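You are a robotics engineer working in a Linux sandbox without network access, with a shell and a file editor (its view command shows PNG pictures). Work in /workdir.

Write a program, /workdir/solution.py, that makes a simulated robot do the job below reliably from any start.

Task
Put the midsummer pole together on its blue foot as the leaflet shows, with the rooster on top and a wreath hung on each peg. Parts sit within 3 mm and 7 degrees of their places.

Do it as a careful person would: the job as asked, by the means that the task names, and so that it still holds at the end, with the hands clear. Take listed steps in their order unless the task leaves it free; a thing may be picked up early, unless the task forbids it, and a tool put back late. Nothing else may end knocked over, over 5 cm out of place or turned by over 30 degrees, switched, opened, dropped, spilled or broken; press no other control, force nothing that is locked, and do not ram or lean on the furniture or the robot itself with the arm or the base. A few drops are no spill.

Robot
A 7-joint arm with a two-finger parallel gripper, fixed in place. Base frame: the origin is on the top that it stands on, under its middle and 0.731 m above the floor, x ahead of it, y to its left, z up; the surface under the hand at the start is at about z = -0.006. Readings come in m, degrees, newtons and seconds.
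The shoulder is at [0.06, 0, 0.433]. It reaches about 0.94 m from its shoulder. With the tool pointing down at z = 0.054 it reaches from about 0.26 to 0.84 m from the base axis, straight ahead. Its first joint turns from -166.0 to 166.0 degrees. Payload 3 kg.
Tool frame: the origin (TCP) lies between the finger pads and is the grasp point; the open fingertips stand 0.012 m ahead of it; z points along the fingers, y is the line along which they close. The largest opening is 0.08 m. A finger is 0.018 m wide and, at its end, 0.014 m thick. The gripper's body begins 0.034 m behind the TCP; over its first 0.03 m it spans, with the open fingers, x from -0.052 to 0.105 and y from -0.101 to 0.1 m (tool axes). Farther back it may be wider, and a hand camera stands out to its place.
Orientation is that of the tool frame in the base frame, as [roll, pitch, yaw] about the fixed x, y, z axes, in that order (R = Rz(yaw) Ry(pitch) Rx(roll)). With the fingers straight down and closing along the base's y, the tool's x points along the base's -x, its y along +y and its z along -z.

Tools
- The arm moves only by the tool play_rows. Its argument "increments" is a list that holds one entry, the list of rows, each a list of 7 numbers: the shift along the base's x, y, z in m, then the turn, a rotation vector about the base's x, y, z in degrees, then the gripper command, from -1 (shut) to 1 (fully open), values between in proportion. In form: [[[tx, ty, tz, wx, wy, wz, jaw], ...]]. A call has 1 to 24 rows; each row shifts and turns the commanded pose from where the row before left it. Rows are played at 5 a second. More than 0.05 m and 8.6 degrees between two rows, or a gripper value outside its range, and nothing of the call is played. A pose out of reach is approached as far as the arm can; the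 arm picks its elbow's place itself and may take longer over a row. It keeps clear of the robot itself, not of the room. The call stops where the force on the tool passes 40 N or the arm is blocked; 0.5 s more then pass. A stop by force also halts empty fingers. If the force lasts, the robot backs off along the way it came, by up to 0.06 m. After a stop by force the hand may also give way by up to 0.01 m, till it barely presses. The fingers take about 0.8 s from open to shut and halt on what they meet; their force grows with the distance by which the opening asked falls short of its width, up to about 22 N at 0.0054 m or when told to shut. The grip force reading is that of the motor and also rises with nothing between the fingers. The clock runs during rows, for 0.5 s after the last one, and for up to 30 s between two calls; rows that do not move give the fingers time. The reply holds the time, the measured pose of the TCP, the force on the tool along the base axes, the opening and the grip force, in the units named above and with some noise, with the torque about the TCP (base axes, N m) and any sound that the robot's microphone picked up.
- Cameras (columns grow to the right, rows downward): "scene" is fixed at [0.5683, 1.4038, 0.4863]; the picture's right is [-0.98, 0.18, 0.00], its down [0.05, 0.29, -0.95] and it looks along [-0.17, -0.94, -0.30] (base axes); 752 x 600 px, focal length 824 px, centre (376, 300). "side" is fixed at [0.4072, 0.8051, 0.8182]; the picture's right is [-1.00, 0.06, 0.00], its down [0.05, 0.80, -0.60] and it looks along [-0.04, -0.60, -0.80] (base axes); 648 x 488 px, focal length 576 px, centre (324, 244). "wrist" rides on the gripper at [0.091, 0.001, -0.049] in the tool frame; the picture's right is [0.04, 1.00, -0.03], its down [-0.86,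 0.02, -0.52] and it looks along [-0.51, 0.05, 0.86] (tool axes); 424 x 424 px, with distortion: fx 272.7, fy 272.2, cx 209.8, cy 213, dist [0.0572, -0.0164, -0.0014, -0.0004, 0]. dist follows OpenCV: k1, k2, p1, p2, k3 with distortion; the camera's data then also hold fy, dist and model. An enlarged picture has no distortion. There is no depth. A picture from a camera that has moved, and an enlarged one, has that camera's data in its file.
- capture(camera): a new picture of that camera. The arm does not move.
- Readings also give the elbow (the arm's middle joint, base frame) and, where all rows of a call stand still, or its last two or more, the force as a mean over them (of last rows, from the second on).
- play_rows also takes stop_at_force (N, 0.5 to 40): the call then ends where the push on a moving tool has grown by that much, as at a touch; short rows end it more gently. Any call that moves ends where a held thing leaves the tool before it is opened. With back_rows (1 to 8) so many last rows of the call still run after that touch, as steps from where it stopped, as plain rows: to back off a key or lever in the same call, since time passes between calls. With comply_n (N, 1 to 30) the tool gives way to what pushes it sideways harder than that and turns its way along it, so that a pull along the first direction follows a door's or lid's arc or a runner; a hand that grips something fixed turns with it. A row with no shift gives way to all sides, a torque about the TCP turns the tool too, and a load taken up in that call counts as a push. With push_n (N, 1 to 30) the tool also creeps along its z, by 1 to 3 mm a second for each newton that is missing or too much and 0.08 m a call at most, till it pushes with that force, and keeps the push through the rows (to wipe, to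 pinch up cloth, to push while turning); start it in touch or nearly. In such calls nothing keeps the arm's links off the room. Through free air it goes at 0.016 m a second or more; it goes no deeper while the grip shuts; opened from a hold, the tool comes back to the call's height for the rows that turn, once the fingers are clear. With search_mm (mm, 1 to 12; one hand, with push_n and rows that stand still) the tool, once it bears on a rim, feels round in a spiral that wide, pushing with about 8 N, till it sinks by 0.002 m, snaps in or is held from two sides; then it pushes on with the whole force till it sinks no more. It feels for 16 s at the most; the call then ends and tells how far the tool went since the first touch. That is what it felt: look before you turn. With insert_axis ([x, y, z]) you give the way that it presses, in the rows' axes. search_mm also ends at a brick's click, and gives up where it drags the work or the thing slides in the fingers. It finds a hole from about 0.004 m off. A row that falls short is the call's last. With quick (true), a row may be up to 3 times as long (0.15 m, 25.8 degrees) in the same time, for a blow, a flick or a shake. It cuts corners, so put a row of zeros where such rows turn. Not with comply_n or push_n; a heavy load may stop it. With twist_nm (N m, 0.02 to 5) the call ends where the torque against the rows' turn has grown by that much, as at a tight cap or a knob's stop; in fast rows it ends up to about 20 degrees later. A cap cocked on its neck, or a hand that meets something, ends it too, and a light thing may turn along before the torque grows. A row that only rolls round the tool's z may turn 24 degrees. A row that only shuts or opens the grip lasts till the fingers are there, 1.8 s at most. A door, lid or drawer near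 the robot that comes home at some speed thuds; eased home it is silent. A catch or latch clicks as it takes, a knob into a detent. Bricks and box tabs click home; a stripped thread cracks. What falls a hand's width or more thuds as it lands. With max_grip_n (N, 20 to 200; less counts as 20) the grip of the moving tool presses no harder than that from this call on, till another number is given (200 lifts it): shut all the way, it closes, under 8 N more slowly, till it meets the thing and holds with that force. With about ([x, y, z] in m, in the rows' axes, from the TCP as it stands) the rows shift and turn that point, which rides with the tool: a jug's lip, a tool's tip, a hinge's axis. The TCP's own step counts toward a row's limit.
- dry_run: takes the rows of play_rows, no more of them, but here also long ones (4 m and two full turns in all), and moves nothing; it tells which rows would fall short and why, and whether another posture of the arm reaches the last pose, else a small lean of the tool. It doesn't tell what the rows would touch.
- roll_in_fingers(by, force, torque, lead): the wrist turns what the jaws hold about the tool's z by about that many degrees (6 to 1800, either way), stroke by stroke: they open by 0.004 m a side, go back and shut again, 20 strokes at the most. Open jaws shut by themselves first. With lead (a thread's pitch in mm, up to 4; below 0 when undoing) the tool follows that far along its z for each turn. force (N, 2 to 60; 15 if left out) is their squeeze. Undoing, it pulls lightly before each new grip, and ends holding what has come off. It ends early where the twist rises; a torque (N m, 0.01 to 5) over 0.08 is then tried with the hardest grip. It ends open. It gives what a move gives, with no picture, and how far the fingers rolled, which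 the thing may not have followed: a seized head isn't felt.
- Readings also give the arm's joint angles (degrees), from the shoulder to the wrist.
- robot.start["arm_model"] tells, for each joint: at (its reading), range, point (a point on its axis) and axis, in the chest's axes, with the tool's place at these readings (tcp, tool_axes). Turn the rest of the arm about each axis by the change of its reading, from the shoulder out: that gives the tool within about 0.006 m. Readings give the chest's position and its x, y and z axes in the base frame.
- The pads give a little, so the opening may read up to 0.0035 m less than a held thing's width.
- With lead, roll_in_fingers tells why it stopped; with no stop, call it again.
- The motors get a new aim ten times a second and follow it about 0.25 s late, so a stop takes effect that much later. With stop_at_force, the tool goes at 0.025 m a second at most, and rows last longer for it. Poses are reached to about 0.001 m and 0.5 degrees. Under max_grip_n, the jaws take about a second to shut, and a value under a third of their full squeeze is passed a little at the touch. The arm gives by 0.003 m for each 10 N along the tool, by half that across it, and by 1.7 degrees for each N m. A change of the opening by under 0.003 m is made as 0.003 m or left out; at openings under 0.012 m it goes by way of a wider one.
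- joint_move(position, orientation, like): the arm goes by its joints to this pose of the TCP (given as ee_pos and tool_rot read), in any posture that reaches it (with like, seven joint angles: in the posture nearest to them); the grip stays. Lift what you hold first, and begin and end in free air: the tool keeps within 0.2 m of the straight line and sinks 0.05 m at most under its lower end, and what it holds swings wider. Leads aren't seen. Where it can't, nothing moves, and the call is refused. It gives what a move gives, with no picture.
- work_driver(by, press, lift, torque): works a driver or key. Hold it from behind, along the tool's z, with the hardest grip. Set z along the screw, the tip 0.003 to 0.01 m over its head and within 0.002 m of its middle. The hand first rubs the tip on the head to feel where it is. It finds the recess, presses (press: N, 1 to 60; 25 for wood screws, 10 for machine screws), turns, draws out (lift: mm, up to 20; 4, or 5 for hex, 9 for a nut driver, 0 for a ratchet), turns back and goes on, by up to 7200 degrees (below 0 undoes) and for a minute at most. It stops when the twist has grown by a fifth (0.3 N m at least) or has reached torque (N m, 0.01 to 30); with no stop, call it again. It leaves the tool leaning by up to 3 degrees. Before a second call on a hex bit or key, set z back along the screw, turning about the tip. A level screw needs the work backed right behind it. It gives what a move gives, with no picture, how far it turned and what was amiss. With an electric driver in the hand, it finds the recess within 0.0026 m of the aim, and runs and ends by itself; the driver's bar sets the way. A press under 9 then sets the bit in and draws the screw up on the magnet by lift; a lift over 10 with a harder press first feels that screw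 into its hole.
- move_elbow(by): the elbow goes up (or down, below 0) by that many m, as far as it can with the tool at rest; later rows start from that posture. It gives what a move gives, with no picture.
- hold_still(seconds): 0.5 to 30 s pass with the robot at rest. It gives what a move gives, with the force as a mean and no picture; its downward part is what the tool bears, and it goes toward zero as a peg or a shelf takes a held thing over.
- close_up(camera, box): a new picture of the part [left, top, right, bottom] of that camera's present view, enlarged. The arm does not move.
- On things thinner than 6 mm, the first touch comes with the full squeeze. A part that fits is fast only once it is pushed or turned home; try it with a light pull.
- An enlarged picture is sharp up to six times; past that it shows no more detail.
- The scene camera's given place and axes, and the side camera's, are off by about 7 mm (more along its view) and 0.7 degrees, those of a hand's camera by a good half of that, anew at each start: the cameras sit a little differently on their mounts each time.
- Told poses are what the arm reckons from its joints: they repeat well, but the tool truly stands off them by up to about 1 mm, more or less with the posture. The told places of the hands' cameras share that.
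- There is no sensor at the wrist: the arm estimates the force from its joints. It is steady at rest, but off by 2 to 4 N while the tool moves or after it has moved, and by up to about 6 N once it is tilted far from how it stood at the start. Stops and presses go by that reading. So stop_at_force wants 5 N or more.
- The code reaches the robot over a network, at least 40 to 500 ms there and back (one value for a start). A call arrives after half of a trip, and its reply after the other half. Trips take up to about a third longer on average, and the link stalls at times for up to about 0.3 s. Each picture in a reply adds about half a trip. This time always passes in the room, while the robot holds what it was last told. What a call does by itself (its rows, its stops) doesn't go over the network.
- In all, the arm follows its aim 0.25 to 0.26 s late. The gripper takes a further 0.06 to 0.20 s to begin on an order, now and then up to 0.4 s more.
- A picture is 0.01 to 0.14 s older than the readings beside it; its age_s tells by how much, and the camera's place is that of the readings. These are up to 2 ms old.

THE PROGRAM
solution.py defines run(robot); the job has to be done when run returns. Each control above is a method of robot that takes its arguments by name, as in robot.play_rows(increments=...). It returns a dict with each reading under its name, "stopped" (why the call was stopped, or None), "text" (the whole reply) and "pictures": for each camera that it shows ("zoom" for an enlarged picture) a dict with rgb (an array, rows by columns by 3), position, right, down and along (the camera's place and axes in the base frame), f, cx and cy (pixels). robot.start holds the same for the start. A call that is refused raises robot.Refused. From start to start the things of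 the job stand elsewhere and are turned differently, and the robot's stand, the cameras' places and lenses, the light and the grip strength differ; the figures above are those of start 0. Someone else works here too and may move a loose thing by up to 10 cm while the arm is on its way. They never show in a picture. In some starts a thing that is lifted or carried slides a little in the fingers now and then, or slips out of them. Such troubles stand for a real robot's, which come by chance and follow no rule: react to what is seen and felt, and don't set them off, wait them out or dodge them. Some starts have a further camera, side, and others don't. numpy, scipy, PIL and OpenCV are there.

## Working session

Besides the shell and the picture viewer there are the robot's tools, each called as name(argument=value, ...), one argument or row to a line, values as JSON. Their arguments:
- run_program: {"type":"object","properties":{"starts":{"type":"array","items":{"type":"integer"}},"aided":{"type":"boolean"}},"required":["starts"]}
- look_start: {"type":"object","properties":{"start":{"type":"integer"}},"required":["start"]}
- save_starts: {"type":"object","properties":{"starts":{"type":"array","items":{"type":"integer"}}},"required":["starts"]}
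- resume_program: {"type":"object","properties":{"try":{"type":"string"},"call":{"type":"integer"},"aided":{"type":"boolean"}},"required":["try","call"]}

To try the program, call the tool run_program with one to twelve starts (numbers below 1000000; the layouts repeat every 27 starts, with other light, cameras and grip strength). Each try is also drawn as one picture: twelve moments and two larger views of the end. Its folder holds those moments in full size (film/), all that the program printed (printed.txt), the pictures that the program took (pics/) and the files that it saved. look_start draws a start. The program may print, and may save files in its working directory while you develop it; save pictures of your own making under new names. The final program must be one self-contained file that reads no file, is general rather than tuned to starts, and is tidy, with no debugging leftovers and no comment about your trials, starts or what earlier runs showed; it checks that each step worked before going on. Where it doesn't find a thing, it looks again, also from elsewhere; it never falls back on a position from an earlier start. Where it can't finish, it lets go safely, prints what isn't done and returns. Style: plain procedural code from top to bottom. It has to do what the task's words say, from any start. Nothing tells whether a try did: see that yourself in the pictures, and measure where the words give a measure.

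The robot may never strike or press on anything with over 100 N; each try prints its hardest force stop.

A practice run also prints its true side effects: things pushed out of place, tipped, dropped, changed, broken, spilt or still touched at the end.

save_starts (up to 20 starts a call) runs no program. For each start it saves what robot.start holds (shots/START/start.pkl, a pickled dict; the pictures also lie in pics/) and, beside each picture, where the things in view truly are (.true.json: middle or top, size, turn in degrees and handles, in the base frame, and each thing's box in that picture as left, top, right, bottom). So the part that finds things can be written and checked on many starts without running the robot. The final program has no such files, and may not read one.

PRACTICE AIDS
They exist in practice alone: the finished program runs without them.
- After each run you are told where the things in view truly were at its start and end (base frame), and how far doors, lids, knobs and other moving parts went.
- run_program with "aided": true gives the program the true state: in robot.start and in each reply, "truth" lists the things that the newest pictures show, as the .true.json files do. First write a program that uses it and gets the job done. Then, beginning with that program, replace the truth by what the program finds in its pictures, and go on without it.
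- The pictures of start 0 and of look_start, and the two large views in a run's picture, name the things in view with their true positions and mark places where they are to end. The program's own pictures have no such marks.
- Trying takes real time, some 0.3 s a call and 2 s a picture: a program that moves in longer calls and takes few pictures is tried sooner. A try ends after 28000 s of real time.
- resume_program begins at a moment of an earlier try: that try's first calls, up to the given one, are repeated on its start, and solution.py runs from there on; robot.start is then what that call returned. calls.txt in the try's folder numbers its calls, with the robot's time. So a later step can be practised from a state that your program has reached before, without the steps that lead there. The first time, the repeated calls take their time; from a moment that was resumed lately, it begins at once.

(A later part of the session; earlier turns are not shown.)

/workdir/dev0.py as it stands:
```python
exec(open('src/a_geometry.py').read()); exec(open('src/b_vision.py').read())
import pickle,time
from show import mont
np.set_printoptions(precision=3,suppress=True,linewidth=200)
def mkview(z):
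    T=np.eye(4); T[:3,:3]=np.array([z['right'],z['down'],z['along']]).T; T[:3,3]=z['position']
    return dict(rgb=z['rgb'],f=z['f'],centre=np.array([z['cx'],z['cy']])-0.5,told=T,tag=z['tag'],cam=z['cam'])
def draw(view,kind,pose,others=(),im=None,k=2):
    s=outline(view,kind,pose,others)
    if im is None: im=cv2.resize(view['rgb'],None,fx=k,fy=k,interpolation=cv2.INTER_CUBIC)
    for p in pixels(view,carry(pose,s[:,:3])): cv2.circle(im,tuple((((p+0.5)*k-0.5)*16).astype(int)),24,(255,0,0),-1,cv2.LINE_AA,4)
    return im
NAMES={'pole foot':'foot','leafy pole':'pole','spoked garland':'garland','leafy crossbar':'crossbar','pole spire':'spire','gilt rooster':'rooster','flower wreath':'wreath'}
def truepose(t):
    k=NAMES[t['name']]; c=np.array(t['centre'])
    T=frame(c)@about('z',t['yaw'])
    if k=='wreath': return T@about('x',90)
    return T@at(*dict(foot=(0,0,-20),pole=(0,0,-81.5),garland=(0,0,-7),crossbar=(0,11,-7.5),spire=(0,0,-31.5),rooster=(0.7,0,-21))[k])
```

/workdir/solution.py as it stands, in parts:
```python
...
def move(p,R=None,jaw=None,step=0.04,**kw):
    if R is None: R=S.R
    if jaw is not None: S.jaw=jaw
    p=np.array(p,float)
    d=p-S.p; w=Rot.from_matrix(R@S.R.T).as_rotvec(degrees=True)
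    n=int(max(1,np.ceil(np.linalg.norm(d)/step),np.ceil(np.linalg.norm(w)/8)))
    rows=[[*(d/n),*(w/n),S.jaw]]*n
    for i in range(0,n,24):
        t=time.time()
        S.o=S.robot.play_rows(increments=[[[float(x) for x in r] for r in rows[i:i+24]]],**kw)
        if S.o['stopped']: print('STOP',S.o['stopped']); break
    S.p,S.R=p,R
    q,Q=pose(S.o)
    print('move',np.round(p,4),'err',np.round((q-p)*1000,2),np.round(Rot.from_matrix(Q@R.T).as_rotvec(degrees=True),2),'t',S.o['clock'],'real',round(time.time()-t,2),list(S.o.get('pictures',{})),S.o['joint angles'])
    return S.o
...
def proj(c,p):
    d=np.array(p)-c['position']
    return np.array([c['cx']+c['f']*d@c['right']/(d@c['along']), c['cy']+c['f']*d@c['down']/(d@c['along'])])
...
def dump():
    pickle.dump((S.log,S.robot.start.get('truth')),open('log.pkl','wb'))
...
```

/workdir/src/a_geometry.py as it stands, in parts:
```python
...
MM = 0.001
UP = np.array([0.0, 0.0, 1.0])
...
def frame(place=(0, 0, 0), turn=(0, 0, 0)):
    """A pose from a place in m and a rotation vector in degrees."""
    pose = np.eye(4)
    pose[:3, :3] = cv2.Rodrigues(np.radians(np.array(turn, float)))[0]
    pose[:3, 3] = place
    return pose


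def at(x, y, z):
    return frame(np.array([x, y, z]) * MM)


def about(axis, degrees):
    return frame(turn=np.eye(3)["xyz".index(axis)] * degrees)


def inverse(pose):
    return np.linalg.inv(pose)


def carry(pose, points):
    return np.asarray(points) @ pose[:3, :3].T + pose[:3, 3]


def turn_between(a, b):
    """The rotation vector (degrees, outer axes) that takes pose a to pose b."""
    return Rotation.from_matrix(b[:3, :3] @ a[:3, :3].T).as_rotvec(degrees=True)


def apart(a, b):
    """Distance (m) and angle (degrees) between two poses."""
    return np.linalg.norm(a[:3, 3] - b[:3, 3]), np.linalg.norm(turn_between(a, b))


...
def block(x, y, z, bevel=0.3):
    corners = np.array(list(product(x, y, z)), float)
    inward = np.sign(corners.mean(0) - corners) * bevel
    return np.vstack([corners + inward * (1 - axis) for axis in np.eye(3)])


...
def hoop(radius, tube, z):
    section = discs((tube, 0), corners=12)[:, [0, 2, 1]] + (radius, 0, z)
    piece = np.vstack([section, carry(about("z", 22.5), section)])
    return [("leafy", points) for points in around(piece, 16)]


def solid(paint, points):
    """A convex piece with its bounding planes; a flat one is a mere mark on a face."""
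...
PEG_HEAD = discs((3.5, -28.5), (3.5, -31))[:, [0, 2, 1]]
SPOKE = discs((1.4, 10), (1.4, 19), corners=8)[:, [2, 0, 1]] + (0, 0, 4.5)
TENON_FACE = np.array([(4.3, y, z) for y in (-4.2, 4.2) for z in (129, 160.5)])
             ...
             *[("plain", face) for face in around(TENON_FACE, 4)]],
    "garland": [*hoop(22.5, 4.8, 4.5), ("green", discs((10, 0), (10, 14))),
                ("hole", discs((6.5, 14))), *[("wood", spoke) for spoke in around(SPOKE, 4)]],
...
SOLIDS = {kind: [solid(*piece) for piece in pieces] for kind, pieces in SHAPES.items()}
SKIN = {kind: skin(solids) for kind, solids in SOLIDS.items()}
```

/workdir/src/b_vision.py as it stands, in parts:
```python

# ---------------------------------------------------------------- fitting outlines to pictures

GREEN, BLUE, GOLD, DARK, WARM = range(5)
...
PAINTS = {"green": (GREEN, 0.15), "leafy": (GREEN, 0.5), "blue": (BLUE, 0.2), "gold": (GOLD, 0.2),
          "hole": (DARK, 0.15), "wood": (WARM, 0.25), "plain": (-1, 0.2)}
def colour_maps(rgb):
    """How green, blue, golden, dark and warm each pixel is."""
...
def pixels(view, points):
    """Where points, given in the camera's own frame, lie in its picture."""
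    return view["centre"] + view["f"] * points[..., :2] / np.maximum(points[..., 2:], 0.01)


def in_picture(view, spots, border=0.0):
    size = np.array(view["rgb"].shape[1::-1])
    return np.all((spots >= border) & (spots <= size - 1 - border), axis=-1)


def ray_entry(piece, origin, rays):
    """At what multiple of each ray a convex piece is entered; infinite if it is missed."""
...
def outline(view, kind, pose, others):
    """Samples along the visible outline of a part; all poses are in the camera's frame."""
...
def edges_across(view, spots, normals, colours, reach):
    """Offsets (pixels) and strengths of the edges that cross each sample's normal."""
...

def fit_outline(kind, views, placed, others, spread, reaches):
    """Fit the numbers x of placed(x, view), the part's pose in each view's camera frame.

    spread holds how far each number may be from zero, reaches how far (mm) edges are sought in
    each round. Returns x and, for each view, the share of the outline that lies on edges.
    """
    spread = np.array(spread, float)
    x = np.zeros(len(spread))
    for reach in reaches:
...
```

View /workdir/v/a.jpg

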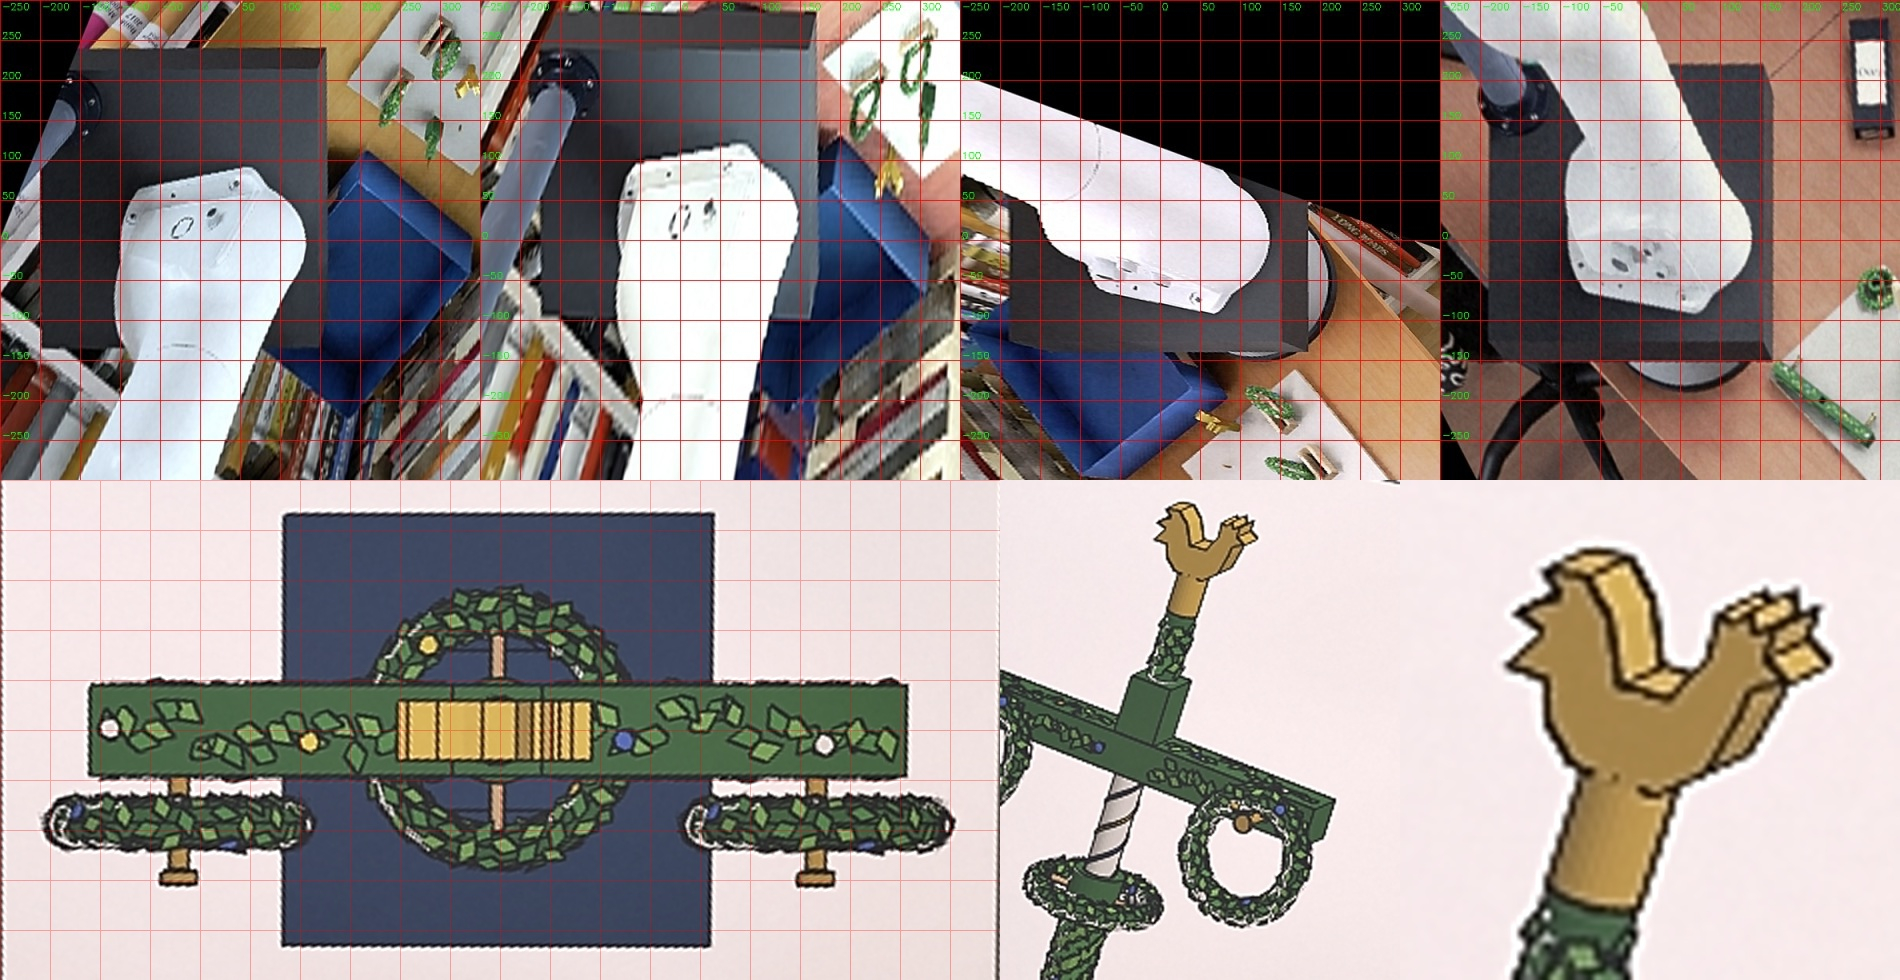

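```bash
cd /workdir && mkdir -p dev && mv /tmp/t1.py dev/ && python3 - < dev/t1.py
```

```text
006_start2 [-0.624  0.255 -1.732] [0.001 0.001 0.121] [-0.615 -4.066 -5.9  ] [-0.859 -0.063 -0.111] [0.663 0.697 0.666 0.597 0.663 0.641 0.641 0.612] 0.2622387409210205
   pole foot [-0.641  0.286 -1.732] [0.062 0.046 0.131] [0.66  0.697 0.665 0.601 0.666 0.642 0.644 0.612] 0.16
   leafy pole [ 1.15  -1.113 -2.294] [-0.277 -0.306 -0.108] [0.656 0.689 0.747 0.825 0.81  0.712 0.675 0.685 0.703] 0.21
   spoked garland [-1.331  0.743 -1.747] [1.832 2.615 0.384] [0.207 0.282 0.343 0.309] 0.15
   pole spire [ 0.158 -0.839 -2.085] [0.056 0.31  0.368] [0.574 0.759 0.59  0.721] 0.07
   gilt rooster [ 0.071  1.99  -2.47 ] [ 1.854 -0.005  0.493] [0.507 0.549 0.486 0.574] 0.09
   flower wreath [-0.227 -2.109  0.912] [ 0.769 -0.297  0.065] [0.625 0.653 0.663 0.582] 0.11
008_start6 [ 0.426 -0.31  18.298] [-0.002 -0.004  0.206] [  1.045  13.151 -12.789] [-0.181  0.091 -0.597] [0.782 0.782 0.792 0.742 0.66  0.654 0.545 0.724 0.656 0.768 0.452 0.738 0.779 0.786 0.803 0.836] 0.39627909660339355
   leafy pole [0.174 0.707 2.83 ] [ 0.714 -0.242  7.056] [0.349 0.232 0.271 0.254 0.324 0.283 0.41  0.399 0.297 0.426 0.444 0.347] 0.2
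   leafy crossbar [-3.465  3.601 -1.89 ] [15.329 -0.034  0.216] [0.32  0.516 0.389 0.454 0.033 0.066 0.063 0.055 0.027 0.009 0.004 0.039 0.234 0.315 0.217 0.192] 0.28
```

View /workdir/v/a.jpg

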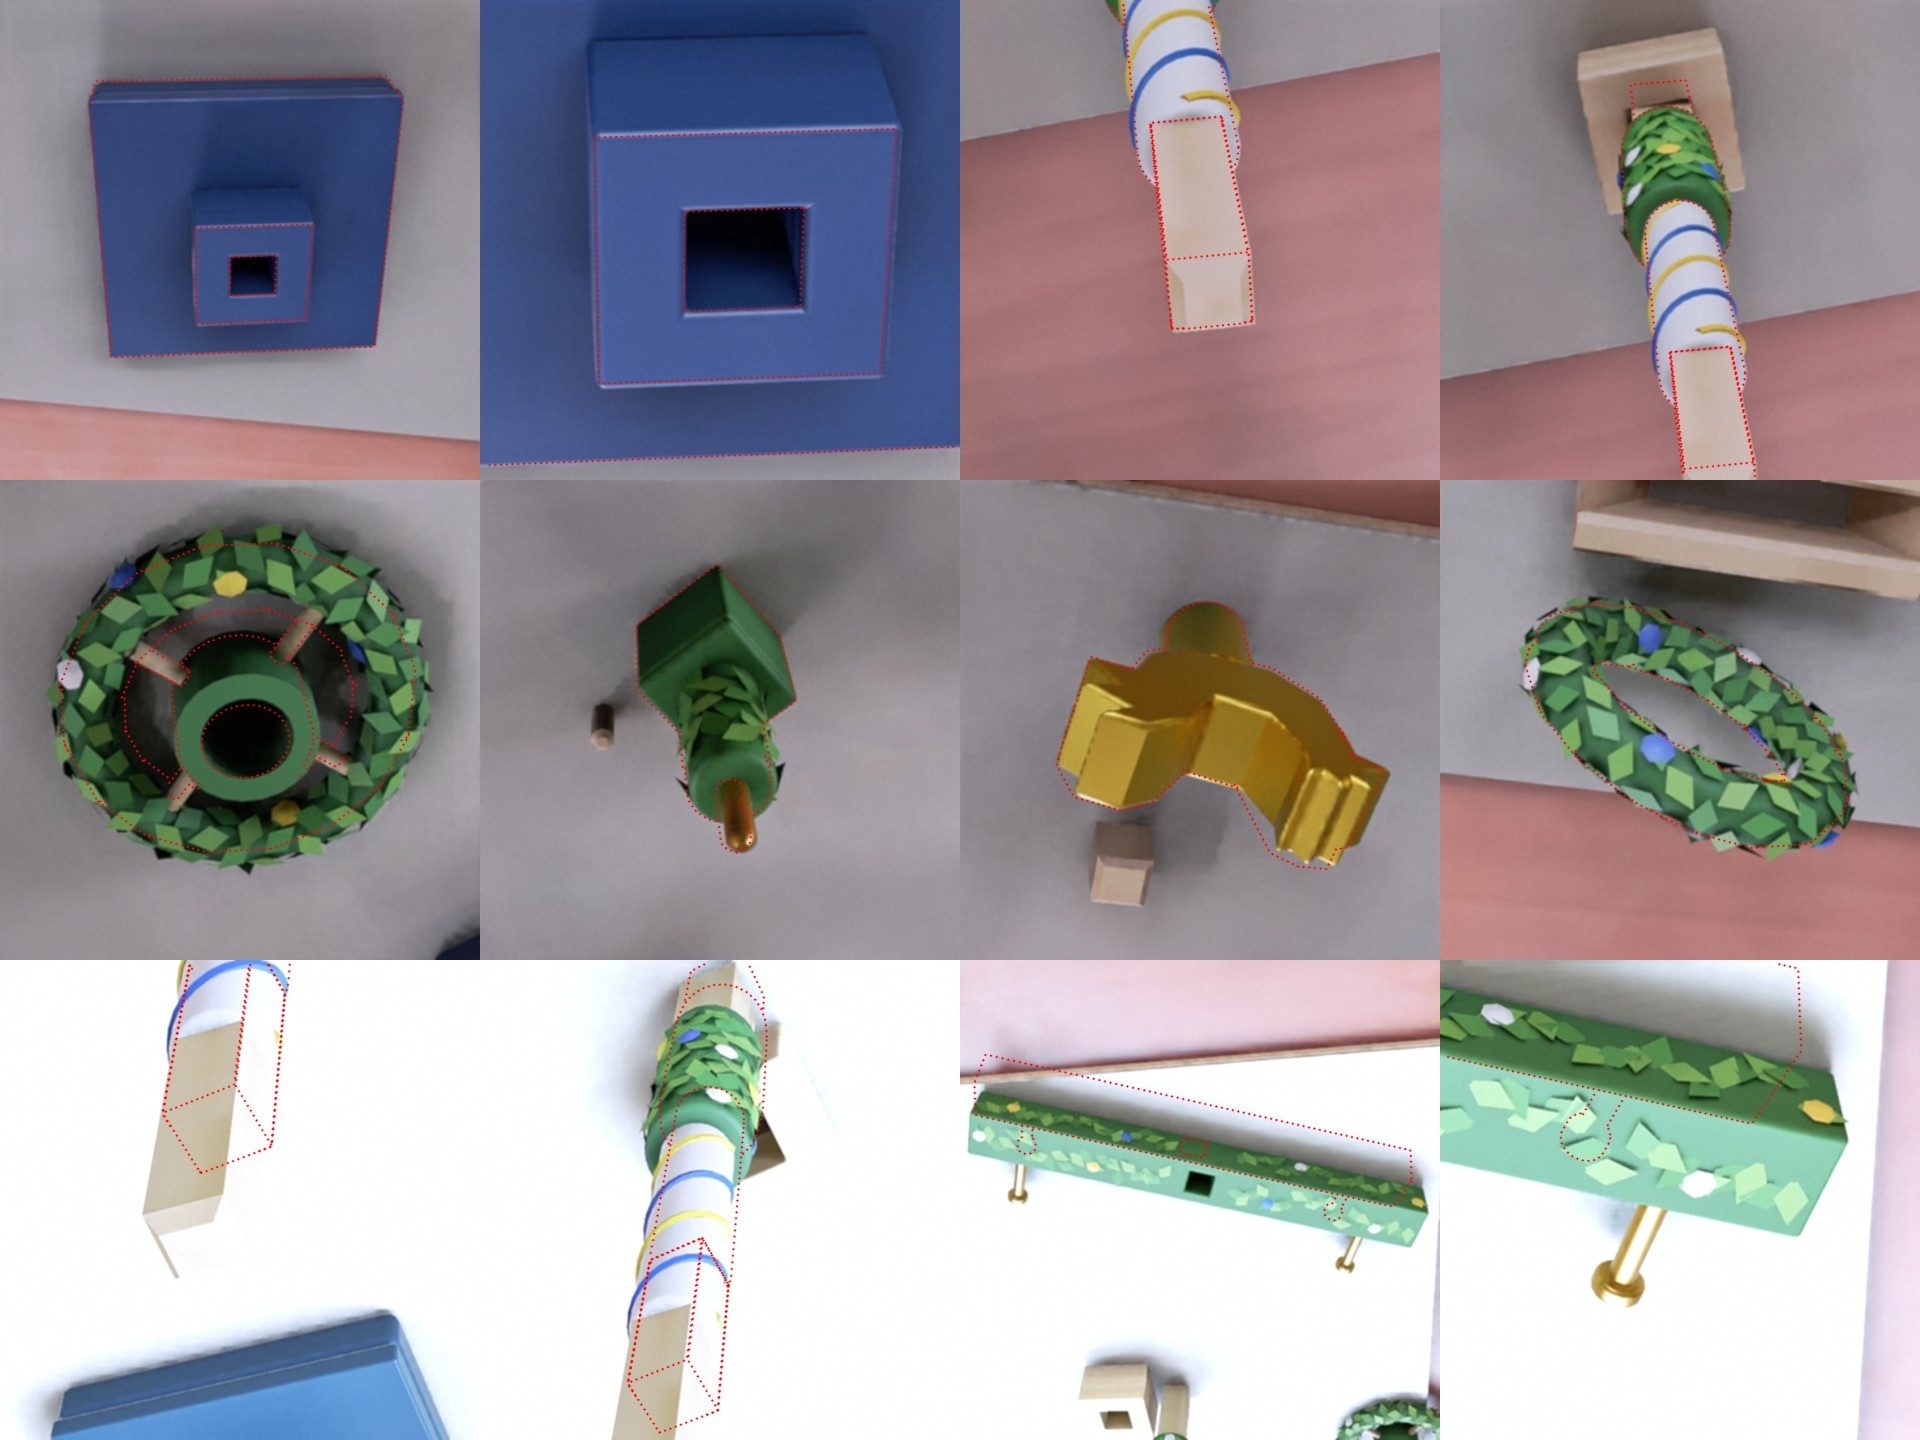

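```bash
cd /workdir && python3 - <<'E'
import re
s=open('src/a_geometry.py').read()
s=s.replace("hoop(22.5, 4.8, 4.5)","hoop(24.7, 4.4, 4)").replace("(1.4, 19), corners=8)[:, [2, 0, 1]] + (0, 0, 4.5)","(1.4, 21), corners=8)[:, [2, 0, 1]] + (0, 0, 4)")
open('src/a_geometry.py','w').write(s)
s=open('src/b_vision.py').read()
i=s.index('def fit_outline')
s=s[:i]+'''def fit_outline(kind, views, placed, spread, reaches):
    """Fit the numbers x of placed(x, view), the part's pose in each view's camera frame.

    spread holds how far each number may be from zero, reaches how far (mm) edges are sought in
    each round. Returns x and, for each view, the share of the outline that lies on edges.
    """
    spread = np.array(spread, float)
    x = np.zeros(len(spread))
    for reach in reaches:
        shares, terms = np.zeros(len(views)), []
        for number, view in enumerate(views):
            pose = placed(x * spread, view)
            samples = outline(view, kind, pose, view["others"])
            if len(samples) < 10:
                continue
            points, normals = samples[:, :3], samples[:, 3:5]
            spots = pixels(view, carry(pose, points))
            scale = view["f"] * MM / np.median(carry(pose, points)[:, 2])
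            moved = [pixels(view, carry(placed((x + d) * spread, view), points)) for d in 0.01 * np.eye(len(x))]
            slopes = ((moved - spots) * normals).sum(2).T / 0.01
            offsets, strengths = edges_across(view, spots, normals, samples[:, 6].astype(int), reach * scale)
            terms.append((number, slopes, offsets, strengths, np.hypot(0.5, samples[:, 7] * scale), reach * scale))
        step = np.zeros(len(x))
        for narrowing in (0.6, 0.5, 0.4, 0.3, 0.2, 0.15):
            matrix, vector = np.eye(len(x)), -x
            for number, slopes, offsets, strengths, noise, span in terms:
                window = np.hypot(narrowing * span, 1.5 * noise)
                votes = strengths * np.exp(-0.5 * ((offsets - (slopes @ step)[:, None]) / window[:, None]) ** 2)
                best = np.arange(len(votes)), votes.argmax(1)
                weights = votes[best] / (noise ** 2 + (0.05 * span) ** 2) * min(1, 60 / len(votes))
                matrix = matrix + slopes.T @ (slopes * weights[:, None])
                vector = vector + slopes.T @ (weights * offsets[best])
                shares[number] = votes[best].mean()
            step = np.linalg.solve(matrix, vector)
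        x = x + step
    return x * spread, shares
'''
open('src/b_vision.py','w').write(s)
E
cat > src/c_arm.py <<'E'


# ---------------------------------------------------------------- the arm: reach and clearance

SHOULDER = np.array([0.06, 0.0])
STAND = solid("plain", block((-205, 160), (-135, 230), (65, 103)))
STAND_POINTS = np.array([(x, y, z) for x in np.linspace(-205, 160, 25) for y in np.linspace(-135, 230, 25)
                         for z in (65, 103)]) * MM
SAFE_HEIGHT = 0.33


def hand_boxes(opening):
    """The hand as boxes (mm, tool frame); the first four are the fingers."""
    half = opening / MM / 2
    return np.array([
        [(-9, 9), (half, half + 14), (-6, 12)], [(-9, 9), (-half - 14, -half), (-6, 12)],
        [(-11, 11), (half + 2, half + 26), (-34, -6)], [(-11, 11), (-half - 26, -half - 2), (-34, -6)],
        [(-21, 21), (-102, 102), (-105, -34)], [(-53, -20), (-20, 20), (-85, -43)],
        [(72, 112), (-20, 20), (-88, -43)], [(20, 80), (-8, 8), (-100, -70)],
        [(-46, 85), (-88, 105), (-148, -100)], [(-47, 47), (-47, 47), (-280, -148)]])


def box_distances(boxes, points):
    """The least distance (m) of each box to points that are given in the boxes' frame."""
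    outside = np.abs(points / MM - boxes.mean(2)[:, None]) - np.ptp(boxes, axis=2)[:, None] / 2
    distances = np.linalg.norm(np.maximum(outside, 0), axis=2) + np.minimum(outside.max(2), 0)
    return distances.min(1, initial=100.0) * MM


def arm_chain(w, joints):
    """The tool's pose, and a point and the axis of each joint, at these joint angles."""
    model = w["robot"].start["arm_model"]
    pose, points, axes = frame(w["robot"].start["chest position"]), [], []
    for axis, point, change in zip(np.array(model["axis"]), model["point"], joints - model["at"]):
        points.append(carry(pose, point))
        axes.append(pose[:3, :3] @ axis)
        turn = frame(turn=axis * change)
        turn[:3, 3] = point - turn[:3, :3] @ point
        pose = pose @ turn
    tool = frame(model["tcp"])
    tool[:3, :3] = np.transpose(model["tool_axes"])
    return pose @ tool, np.array(points), np.array(axes)


def posture(w, pose):
    """Joint angles with the elbow up that reach a pose, or None."""
    limits = np.array(w["robot"].start["arm_model"]["range"])
    wrist = carry(pose, (0, 0, -0.21))[:2] - SHOULDER
    if np.linalg.norm(wrist) < 0.235:
        return None
    azimuth = np.degrees(np.arctan2(wrist[1], wrist[0]))
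    heading = np.degrees(np.arctan2(pose[0, 1] + pose[1, 0], pose[0, 0] - pose[1, 1]))
    middle = limits[6].mean()
    joints = np.array([azimuth, 20, 0, 135, 0, 25, (azimuth - heading - middle) % 360 - 180 + middle])
    freedom = np.array([1, 1, 0.1, 1, 1, 1, 1])
    for _ in range(25):
        tool, points, axes = arm_chain(w, joints)
        error = np.r_[pose[:3, 3] - tool[:3, 3], 0.3 * np.radians(turn_between(tool, pose))]
        if np.linalg.norm(error) < 3e-4:
            spare = np.minimum(joints - limits[:, 0], limits[:, 1] - joints)
            return joints if np.all(spare > (8, 8, 8, 3, 8, 6, 10)) and joints[3] > 35 else None
        slopes = np.vstack([np.cross(axes, tool[:3, 3] - points).T, 0.3 * axes.T]) * freedom
        change = np.degrees(freedom * (slopes.T @ np.linalg.solve(slopes @ slopes.T + 1e-4 * np.eye(6), error)))
        joints = joints + change * min(1, 25 / np.abs(change).max())
    return None


def obstacles(w, but=None):
    """Points on everything known that the hand must not touch."""
    return np.vstack([STAND_POINTS, w["clutter"], *[carry(pose, SKIN[kind_of(name)])
                      for name, pose in w["poses"].items() if name not in (but, w["held"])]])


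def hand_gaps(tool, opening, points):
    """The room left by the points round the fingers, and round the rest of the hand."""
    local = carry(inverse(tool), points)
    near = np.all((local > (-0.09, -0.14, -0.3)) & (local < (0.15, 0.14, 0.05)), axis=1)
    gaps = box_distances(hand_boxes(opening), local[near])
    return gaps[:4].min(), gaps[4:].min()


def hand_corners(tool, opening):
    return carry(tool, np.array([list(product(*box)) for box in hand_boxes(opening)]) * MM)


def forearm_gap(w, joints, points):
    """The room left by the points round the wrist and forearm, taken as a row of balls."""
    _, places, axes = arm_chain(w, joints)
    wrist, back, aside = places[5], -axes[4], axes[5]
    balls = [(wrist, 0.058), (wrist + 0.04 * aside, 0.058), (wrist + 0.08 * aside, 0.056),
             (wrist + 0.09 * aside + 0.07 * back, 0.04), (wrist + 0.08 * aside + 0.13 * back, 0.04),
             (wrist + 0.05 * aside + 0.18 * back, 0.056), (wrist + 0.23 * back, 0.065)]
    return min(np.linalg.norm(points - middle, axis=1).min() - radius for middle, radius in balls)


def overreach(w, tool):
    """How deep the hand dips into the unchecked room beside the strip where the parts lie."""
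    points = hand_corners(tool, 0.04).reshape(-1, 3)
    a, b = w["strip"]
    along = np.clip((points[:, :2] - a) @ (b - a) / ((b - a) @ (b - a) + 1e-9), 0, 1)
    aside = np.linalg.norm(points[:, :2] - a - along[:, None] * (b - a), axis=1)
    return max(0.0, (np.minimum(1.8 * (aside - 0.16), 0.3) - (points[:, 2] - w["ground"])).max())


def room(w, tool, joints, points):
    """The least room round the hand, the forearm and what is held."""
    gap = min(*hand_gaps(tool, w["reading"]["width"], points), forearm_gap(w, joints, points),
              hand_corners(tool, w["reading"]["width"])[..., 2].min() - w["ground"] - 0.015)
    if w["held"]:
        pose, shape = tool @ w["grip"], SKIN[kind_of(w["held"])]
        bounds = np.c_[shape.min(0), shape.max(0)][None] / MM
        gap = min(gap, box_distances(bounds, carry(inverse(pose), points))[0],
                  carry(pose, shape)[:, 2].min() - w["ground"] - 0.015)
    return gap


# ---------------------------------------------------------------- moving

class Trouble(Exception):
    """A step did not work out."""


def kind_of(name):
    return name.split()[-1]


def pose_read(reading):
    pose = frame(reading["ee_pos"])
    pose[:3, :3] = Rotation.from_euler("xyz", reading["tool_rot"], degrees=True).as_matrix()
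    return pose


def tool_pose(w):
    return pose_read(w["reading"])


def play(w, steps, **options):
    """Play rows of shift and turn with the present grip; returns why they stopped, if they did."""
    rows = [[*map(float, step), w["opening"] / 0.04 - 1] for step in steps]
    for first in range(0, len(rows), 24):
        w["reading"] = w["robot"].play_rows(increments=[rows[first:first + 24]], **options)
        if w["reading"]["stopped"]:
            break
    return w["reading"]["stopped"]


def rows_between(start, goal, stride):
    whole = np.r_[goal[:3, 3] - start[:3, 3], turn_between(start, goal)]
    count = int(max(np.linalg.norm(whole[:3]) / stride, np.linalg.norm(whole[3:]) / 6)) + 1
    return [whole / count] * count


def glide(w, goal, stride=0.015, **options):
    """Move the tool straight to a pose."""
    return play(w, rows_between(tool_pose(w), goal, stride) + [np.zeros(6)], **options)


def set_opening(w, opening):
    w["opening"] = float(np.clip(opening, 0, 0.08))
    play(w, np.zeros((2, 6)))


def above(w, pose, height):
    """A reachable pose at that height over the given one, shifted in or out if need be."""
    outward = np.r_[pose[:2, 3] - SHOULDER, 0]
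    for shift in (0, 0.03, -0.03, 0.06, -0.06, 0.1, -0.1, 0.15, 0.2):
        high = frame(outward / np.linalg.norm(outward) * shift + UP * max(0, height - pose[2, 3])) @ pose
        if posture(w, high) is not None:
            return high
    return pose


def travel(w, goal):
    """Go to a pose by the joints, over the top of whatever stands in the way."""
    points, here = obstacles(w), tool_pose(w)
    start, end = np.array(w["reading"]["joint angles"], float), posture(w, goal)
    if end is None:
        raise Trouble("a pose is out of reach")
    ends = room(w, here, start, points), room(w, goal, end, points)
    routes = [[goal]]
    for height in (0.14, 0.22, SAFE_HEIGHT, SAFE_HEIGHT + 0.1):
        first, last = above(w, here, height), above(w, goal, height)
        routes += [[first, goal], [last, goal], [first, last, goal]]
    for route in routes:
        postures = [start] + [posture(w, pose) for pose in route]
        if any(joints is None for joints in postures):
            continue
        passed = (joints for a, b in zip(postures, postures[1:])
                  for joints in np.linspace(a, b, int((np.abs(b - a) / (2, 2, 3, 2, 6, 6, 8)).max()) + 3)[1:])
        for joints in passed:
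            tool = arm_chain(w, joints)[0]
            wanted = min(0.03, *[gap - 0.004 + 0.1 * apart(tool, pose)[0] for gap, pose in zip(ends, (here, goal))])
            if room(w, tool, joints, points) < wanted \
                    or overreach(w, tool) > max(overreach(w, here), overreach(w, goal)) + 0.03:
                break
        else:
            for pose, joints in zip(route, postures[1:]):
                swing(w, pose, joints)
            return
    raise Trouble("no clear way")


def swing(w, pose, joints):
    if np.abs(joints - w["reading"]["joint angles"]).max() < 8 and np.all(apart(tool_pose(w), pose) < np.array([MM, 1])):
        return
    angles = Rotation.from_matrix(pose[:3, :3]).as_euler("xyz", degrees=True)
    try:
        w["reading"] = w["robot"].joint_move(position=pose[:3, 3].tolist(), orientation=angles.tolist(),
                                             like=joints.tolist())
    except w["robot"].Refused as refusal:
        print("joint move refused:", refusal)
        glide(w, pose, 0.025)
    if w["reading"]["stopped"] or apart(tool_pose(w), pose)[0] > 0.01:
        raise Trouble(f"a move fell short ({w['reading']['stopped']})")
E
cat > src/d_look.py <<'E'


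# ---------------------------------------------------------------- looking

def told_pose(picture):
    pose = frame(picture["position"])
    pose[:3, :3] = Rotation.from_matrix(np.c_[picture["right"], picture["down"], picture["along"]]).as_matrix()
    return pose


def take_view(w, camera, points=None, margin=0.006):
    """A picture without distortion: of all that the camera sees, or enlarged round some points."""
    first = w["robot"].start["pictures"][camera]
    size = np.array(first["rgb"].shape[1::-1])
    low, high = np.zeros(2), size
    if points is not None:
        told = tool_pose(w) @ w["mount"] if camera == "wrist" else told_pose(first)
        local = carry(inverse(told @ w["fixes"][camera]), points)
        flat = np.clip(local[:, :2] / np.maximum(local[:, 2:], 0.01), -1, 1)
        flat *= 1 + first.get("dist", [0])[0] * (flat ** 2).sum(1, keepdims=True)
        spots = np.clip(flat * first["f"] + (first["cx"], first["cy"]), 0, size)
        extent = np.ptp(spots, axis=0) + 2 * margin * first["f"] / max(np.median(local[:, 2]), 0.05)
        half = size * np.clip((extent / size).max(), 1 / 6, 1) / 2
        middle = np.clip((spots.min(0) + spots.max(0)) / 2, half, size - half)
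        low, high = middle - half, middle + half
    picture = w["robot"].close_up(camera=camera, box=[int(round(v)) for v in (*low, *high)])["pictures"]["zoom"]
    told = told_pose(picture)
    return {"camera": camera, "rgb": np.asarray(picture["rgb"]), "f": picture["f"], "told": told,
            "centre": np.array([picture["cx"], picture["cy"]]) - 0.5, "clock": w["reading"]["clock"],
            "tool": told @ inverse(w["mount"]) if camera == "wrist" else tool_pose(w),
            "hand": [solid("plain", block(*box)) for box in hand_boxes(w["reading"]["width"])
                     [:4 if camera == "wrist" else None]]}


def eye(w, view):
    """The pose that takes base coordinates to those of the view's camera."""
    return inverse(view["told"] @ w["fixes"][view["camera"]])


def with_others(w, view, name):
    """The view, with everything that may hide the named part."""
    bodies = [(view["hand"], view["tool"]), ([STAND], np.eye(4))]
    for other, pose in w["poses"].items():
        if other != name:
            bodies.append((SOLIDS[kind_of(other)], view["tool"] @ w["grip"] if other == w["held"] else pose))
    return {**view, "others": [(solids, eye(w, view) @ pose) for solids, pose in bodies]}


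def unhidden(bodies, points):
    """Which points are in plain sight of a camera at the origin."""
    clear = np.ones(len(points), bool)
    for solids, pose in bodies:
        origin, rays = inverse(pose)[:3, 3], points @ pose[:3, :3]
        for piece in solids:
            if piece["planes"] is not None:
                clear &= ray_entry(piece, origin, rays) > 0.99
    return clear


def middle_of(kind, pose):
    return carry(pose, SKIN[kind].mean(0))


def measure(w, name, pose, views, spread, reaches=(4, 2, 1, 1), pivot=None):
    """Refine a part's pose on the views; returns it and how well it fits the last of them.

    spread is how far it may shift (mm) and turn (degrees) along the axes of the pivot frame.
    The arm's readings are slightly off in each posture, so older views may shift a little.
    """
    kind = kind_of(name)
    pivot = frame(middle_of(kind, pose)) if pivot is None else pivot
    rest = inverse(pivot) @ pose
    older = sorted({view["clock"] for view in views})[:-1]
    views = [{**with_others(w, view, name), "pivot": eye(w, view) @ pivot} for view in views]

    def placed(x, view):
        seen = view["pivot"] @ frame(x[:3] * MM, x[3:6]) @ rest
        if view["clock"] in older:
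            seen[:3, 3] += x[6:].reshape(-1, 3)[older.index(view["clock"])] * MM
        return seen

    x, shares = fit_outline(kind, views, placed, [*spread, *[0.4] * 3 * len(older)], reaches)
    return pivot @ frame(x[:3] * MM, x[3:6]) @ rest, shares[-1]


def viewpoints(w, name, target, distance, avoid=()):
    """Clear poses from which the hand's camera sees the target points, the handiest first."""
    points, middle, here = obstacles(w), target.mean(0), np.array(w["reading"]["joint angles"])
    bodies = [([STAND], np.eye(4))] + [(SOLIDS[kind_of(other)], pose) for other, pose in w["poses"].items()
                                      if other not in (name, w["held"])]
    found = []
    for farther in (0, 0.05, 0.11, 0.18):
        for heading, tilt in product(range(0, 360, 30), (0, -15, 20, 40)):
            tool = about("z", heading) @ about("x", 180) @ about("y", tilt)
            tool[:3, 3] = middle - carry(tool @ w["mount"], np.array([0, -0.15, 1]) * (distance + farther))
            joints = posture(w, tool) if tool[2, 3] > w["ground"] + 0.095 else None
            if joints is None or room(w, tool, joints, points) < 0.025:
                continue
            camera = inverse(tool @ w["mount"])
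            seen = unhidden([(solids, camera @ pose) for solids, pose in bodies],
                            carry(camera, target[::len(target) // 12 + 1])).mean()
            repeated = sum(max(0, 1 - np.linalg.norm(camera[2, :3] - eye(w, view)[2, :3]) / 0.6) for view in avoid)
            found.append((np.abs(joints - here).max() / 150 + abs(tilt) / 25 + 15 * farther + 8 * (1 - seen)
                          + 60 * overreach(w, tool) + 5 * repeated, tool))
        if found and min(cost for cost, _ in found) < 1.5 + 15 * farther:
            break
    if not found:
        raise Trouble(f"no place to look at the {name} from")
    return [tool for _, tool in sorted(found, key=lambda entry: entry[0])]


# ---------------------------------------------------------------- finding the parts

COLOUR = {"foot": BLUE, "rooster": GOLD}
# How each part may rest: its tilt, and after how many degrees round the vertical it looks the same.
RESTS = {
    "foot": [(np.eye(4), 90)],
    "pole": [(np.eye(4), 90), (about("y", 90), 360)],
    "garland": [(np.eye(4), 90)],
    "crossbar": [(np.eye(4), 360), (about("x", -90), 180)],
    "spire": [(np.eye(4), 90), (about("y", 90), 360)],
    "rooster": [(np.eye(4), 360), (about("x", 90), 360), (about("x", -90), 360)],
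    "wreath": [(about("x", 90), 180), (np.eye(4), 1)],
}
CELL = 1.5 * MM


def resting(w, kind, turn, spot):
    """The pose of a part that rests on the board, turned so, with its middle over the spot."""
    shape = carry(turn, SKIN[kind])
    return frame((*(spot - shape.mean(0)[:2]), w["ground"] - shape[:, 2].min())) @ turn


def coloured_spots(w, colour, views, centre, radius):
    """Places on the desk where the views show something of that colour."""
    ticks = np.arange(-radius, radius, 0.004)
    grid = np.stack(np.meshgrid(centre[0] + ticks, centre[1] + ticks), axis=-1)
    best = np.zeros(grid.shape[:2], np.float32)
    for height in (0.008, 0.028, 0.05):
        points = np.dstack([grid, np.full(best.shape, w["ground"] + height)])
        total, count = np.zeros_like(best), np.zeros_like(best)
        for view in views:
            spots = pixels(view, carry(eye(w, view), points)).astype(np.float32)
            total += cv2.remap(colour_maps(view["rgb"])[..., colour], spots, None, cv2.INTER_LINEAR)
            count += in_picture(view, spots)
        mean = total / np.maximum(count, min(2, len(views)))
        best = np.maximum(best, cv2.GaussianBlur(mean ** 2, (0, 0), 2) - 0.7 * cv2.GaussianBlur(mean ** 2, (0, 0), 10))
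    best = cv2.GaussianBlur(best, (0, 0), 5 if colour == BLUE else 1.5)
    reach = np.linalg.norm(grid - SHOULDER, axis=2)
    peaks = (best == cv2.dilate(best, np.ones((11, 11)))) & (best > 0.03) & (reach > 0.12) & (reach < 0.88)
    return grid[peaks][np.argsort(-best[peaks])][:30]


def match_near(w, kind, turns, spot, views):
    """The resting pose near a spot whose silhouette stands out best in the part's colour."""
    colour = COLOUR.get(kind, GREEN)
    pieces = [piece["points"] for piece in SOLIDS[kind] if PAINTS[piece["paint"]][0] == colour]
    core = np.vstack(pieces).mean(0)
    half = int(np.linalg.norm(np.vstack(pieces) - core, axis=1).max() * 1.15 / CELL) + 5
    shifts = np.array(list(product(np.arange(-20, 21) * CELL, np.arange(-20, 21) * CELL, [0])))
    height = carry(resting(w, kind, turns[0], spot), core)[2]
    middle, patches = np.r_[spot, height], []
    for view in views:
        camera = eye(w, view)
        local = carry(camera, middle)
        if in_picture(view, pixels(view, local)) and unhidden(
                [(view["hand"], camera @ view["tool"]), ([STAND], camera)], local[None])[0]:
            scale, origin = local[2] / view["f"] / CELL, pixels(view, local)
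            warp = np.c_[np.eye(2) * scale, half + 30 - origin * scale]
            patch = cv2.warpAffine(cv2.GaussianBlur(view["rgb"], (0, 0), 0.35 / scale), warp, (2 * half + 61,) * 2)
            lookup = np.round((pixels(view, carry(camera, middle + shifts)) - origin) * scale).astype(int)
            patches.append((view, camera, scale, origin, colour_maps(patch)[..., colour], np.clip(lookup + 30, 0, 60)))
    best = (0.0, np.eye(4))
    for turn in turns if patches else []:
        pose, scores = frame(middle - carry(turn, core)) @ turn, []
        for view, camera, scale, origin, patch, lookup in patches:
            mask = np.zeros((2 * half + 1,) * 2, np.float32)
            for points in pieces:
                spots = (pixels(view, carry(camera @ pose, points)) - origin) * scale + half
                cv2.fillConvexPoly(mask, cv2.convexHull(np.round(spots * 16).astype(np.int32)), 1, cv2.LINE_8, 4)
            rim = cv2.dilate(mask, np.ones((7, 7))) - mask
            pattern = mask / max(mask.sum(), 1) - rim / max(rim.sum(), 1)
            scores.append(cv2.matchTemplate(patch, pattern, cv2.TM_CCORR)[lookup[:, 1], lookup[:, 0]])
        scores = np.sum(scores, axis=0) / max(len(scores), min(2, len(views)))
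        if scores.max() > best[0]:
            best = (scores.max(), frame(shifts[scores.argmax()]) @ pose)
    return best


def turns_of(kind, rest, stride):
    tilt, period = RESTS[kind][rest]
    return [about("z", angle) @ tilt for angle in np.arange(0, period, stride)]


def candidates(w, kind, views, spots, rests):
    """Likely poses of a kind of part near the spots, with their scores, the best first."""
    found = []
    for spot, rest in product(spots, rests):
        rounded = rest == 0 and kind in ("pole", "garland", "spire")
        stride = 90 if rounded else 8 if kind == "crossbar" else 15
        found.append((*match_near(w, kind, turns_of(kind, rest, stride), spot, views), rest))
    return sorted(found, key=lambda entry: -entry[0])
E
cat > dev/collect.py <<'E'

import pickle,time
np.set_printoptions(precision=3,suppress=True,linewidth=200)
NAMES={'pole foot':'foot','leafy pole':'pole','spoked garland':'garland','leafy crossbar':'crossbar','pole spire':'spire','gilt rooster':'rooster','flower wreath':'wreath'}
def truepose(t):
    k=NAMES[t['name']]; c=np.array(t['centre'])
    T=frame(c)@about('z',t['yaw'])
    if k=='wreath': return T@about('x',90)
    return T@at(*dict(foot=(0,0,-20),pole=(0,0,-81.5),garland=(0,0,-7),crossbar=(0,11,-7.5),spire=(0,0,-31.5),rooster=(0.7,0,-21))[k])
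def run(robot):
    st=robot.start
    w=dict(robot=robot,reading=st,opening=0.08,held=None,grip=None,clutter=np.zeros((0,3)),poses={},ground=0.0,
           mount=inverse(pose_read(st))@told_pose(st['pictures']['wrist']),fixes={c:np.eye(4) for c in st['pictures']})
    def upd(tr):
        ws=0
        for t in tr:
            if t['name'] in NAMES:
                n=NAMES[t['name']]
                if n=='wreath': n=['first','second'][ws]+' wreath'; ws+=1
                P=truepose(t)
                if n in w['poses'] and apart(P,w['poses'][n])[0]>0.003: print('MOVED',n,apart(P,w['poses'][n]),w['reading']['clock'],'hand',tool_pose(w)[:3,3]-w['poses'][n][:3,3])
                w['poses'][n]=P
    upd(st['truth'])
    P=np.array([p[:2,3] for p in w['poses'].values()]); m=P.mean(0); u=np.linalg.svd(P-m)[2][0]; s=(P-m)@u
    w['strip']=(m+u*s.min(),m+u*s.max())
    log=[]
    def snap(tag,*a,**k):
        v=take_view(w,*a,**k); v['tag']=tag; v['truth']=dict(w['poses']); log.append(v); return v
    for c in st['pictures']: snap('start',c)
    foot=w['poses']['foot']; mid=middle_of('foot',foot); az=np.degrees(np.arctan2(mid[1],mid[0]-0.06))
    for h,t in ((180,5),(90,25),(180,40),(270,25),(355,5)):
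        tool=about('z',az+h)@about('x',180)@about('y',t)
        tool[:3,3]=mid-carry(tool@w['mount'],np.array([0,-0.15,1])*0.35)
        tool=above(w,tool,0)
        try: travel(w,tool)
        except Trouble as e: print('trouble',e,h,t); continue
        snap('calib','wrist',carry(foot,SKIN['foot']),0.012); snap('wide','wrist')
    for c in ('scene','side'): snap('wide',c)
    upd(robot.capture(camera='scene')['truth'])
    for n in list(w['poses'])[1:]:
        vs=[]
        for k in range(2):
            pts=carry(w['poses'][n],SKIN[kind_of(n)]); t=time.process_time()
            try:
                tool=viewpoints(w,n,pts,0.24 if n in('pole','crossbar') else 0.18,vs)[0]; t1=time.process_time()
                travel(w,tool)
            except Trouble as e: print('trouble',e,n); continue
            if k==0: upd(robot.capture(camera='scene')['truth'])
            pts=carry(w['poses'][n],SKIN[kind_of(n)])
            vs.append(snap(n,'wrist',pts,0.015))
    pickle.dump((log,w['mount']),open('log.pkl','wb'))
E
cat src/a_geometry.py src/b_vision.py src/c_arm.py src/d_look.py dev/collect.py > solution.py; time python3 -c "import solution; print({k:len(v) for k,v in solution.SKIN.items()})"
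```

```text
{'foot': 2796, 'pole': 966, 'garland': 807, 'crossbar': 1318, 'spire': 435, 'rooster': 413, 'wreath': 644}
real	0m0.633s
user	0m0.634s
sys	0m0.079s
```

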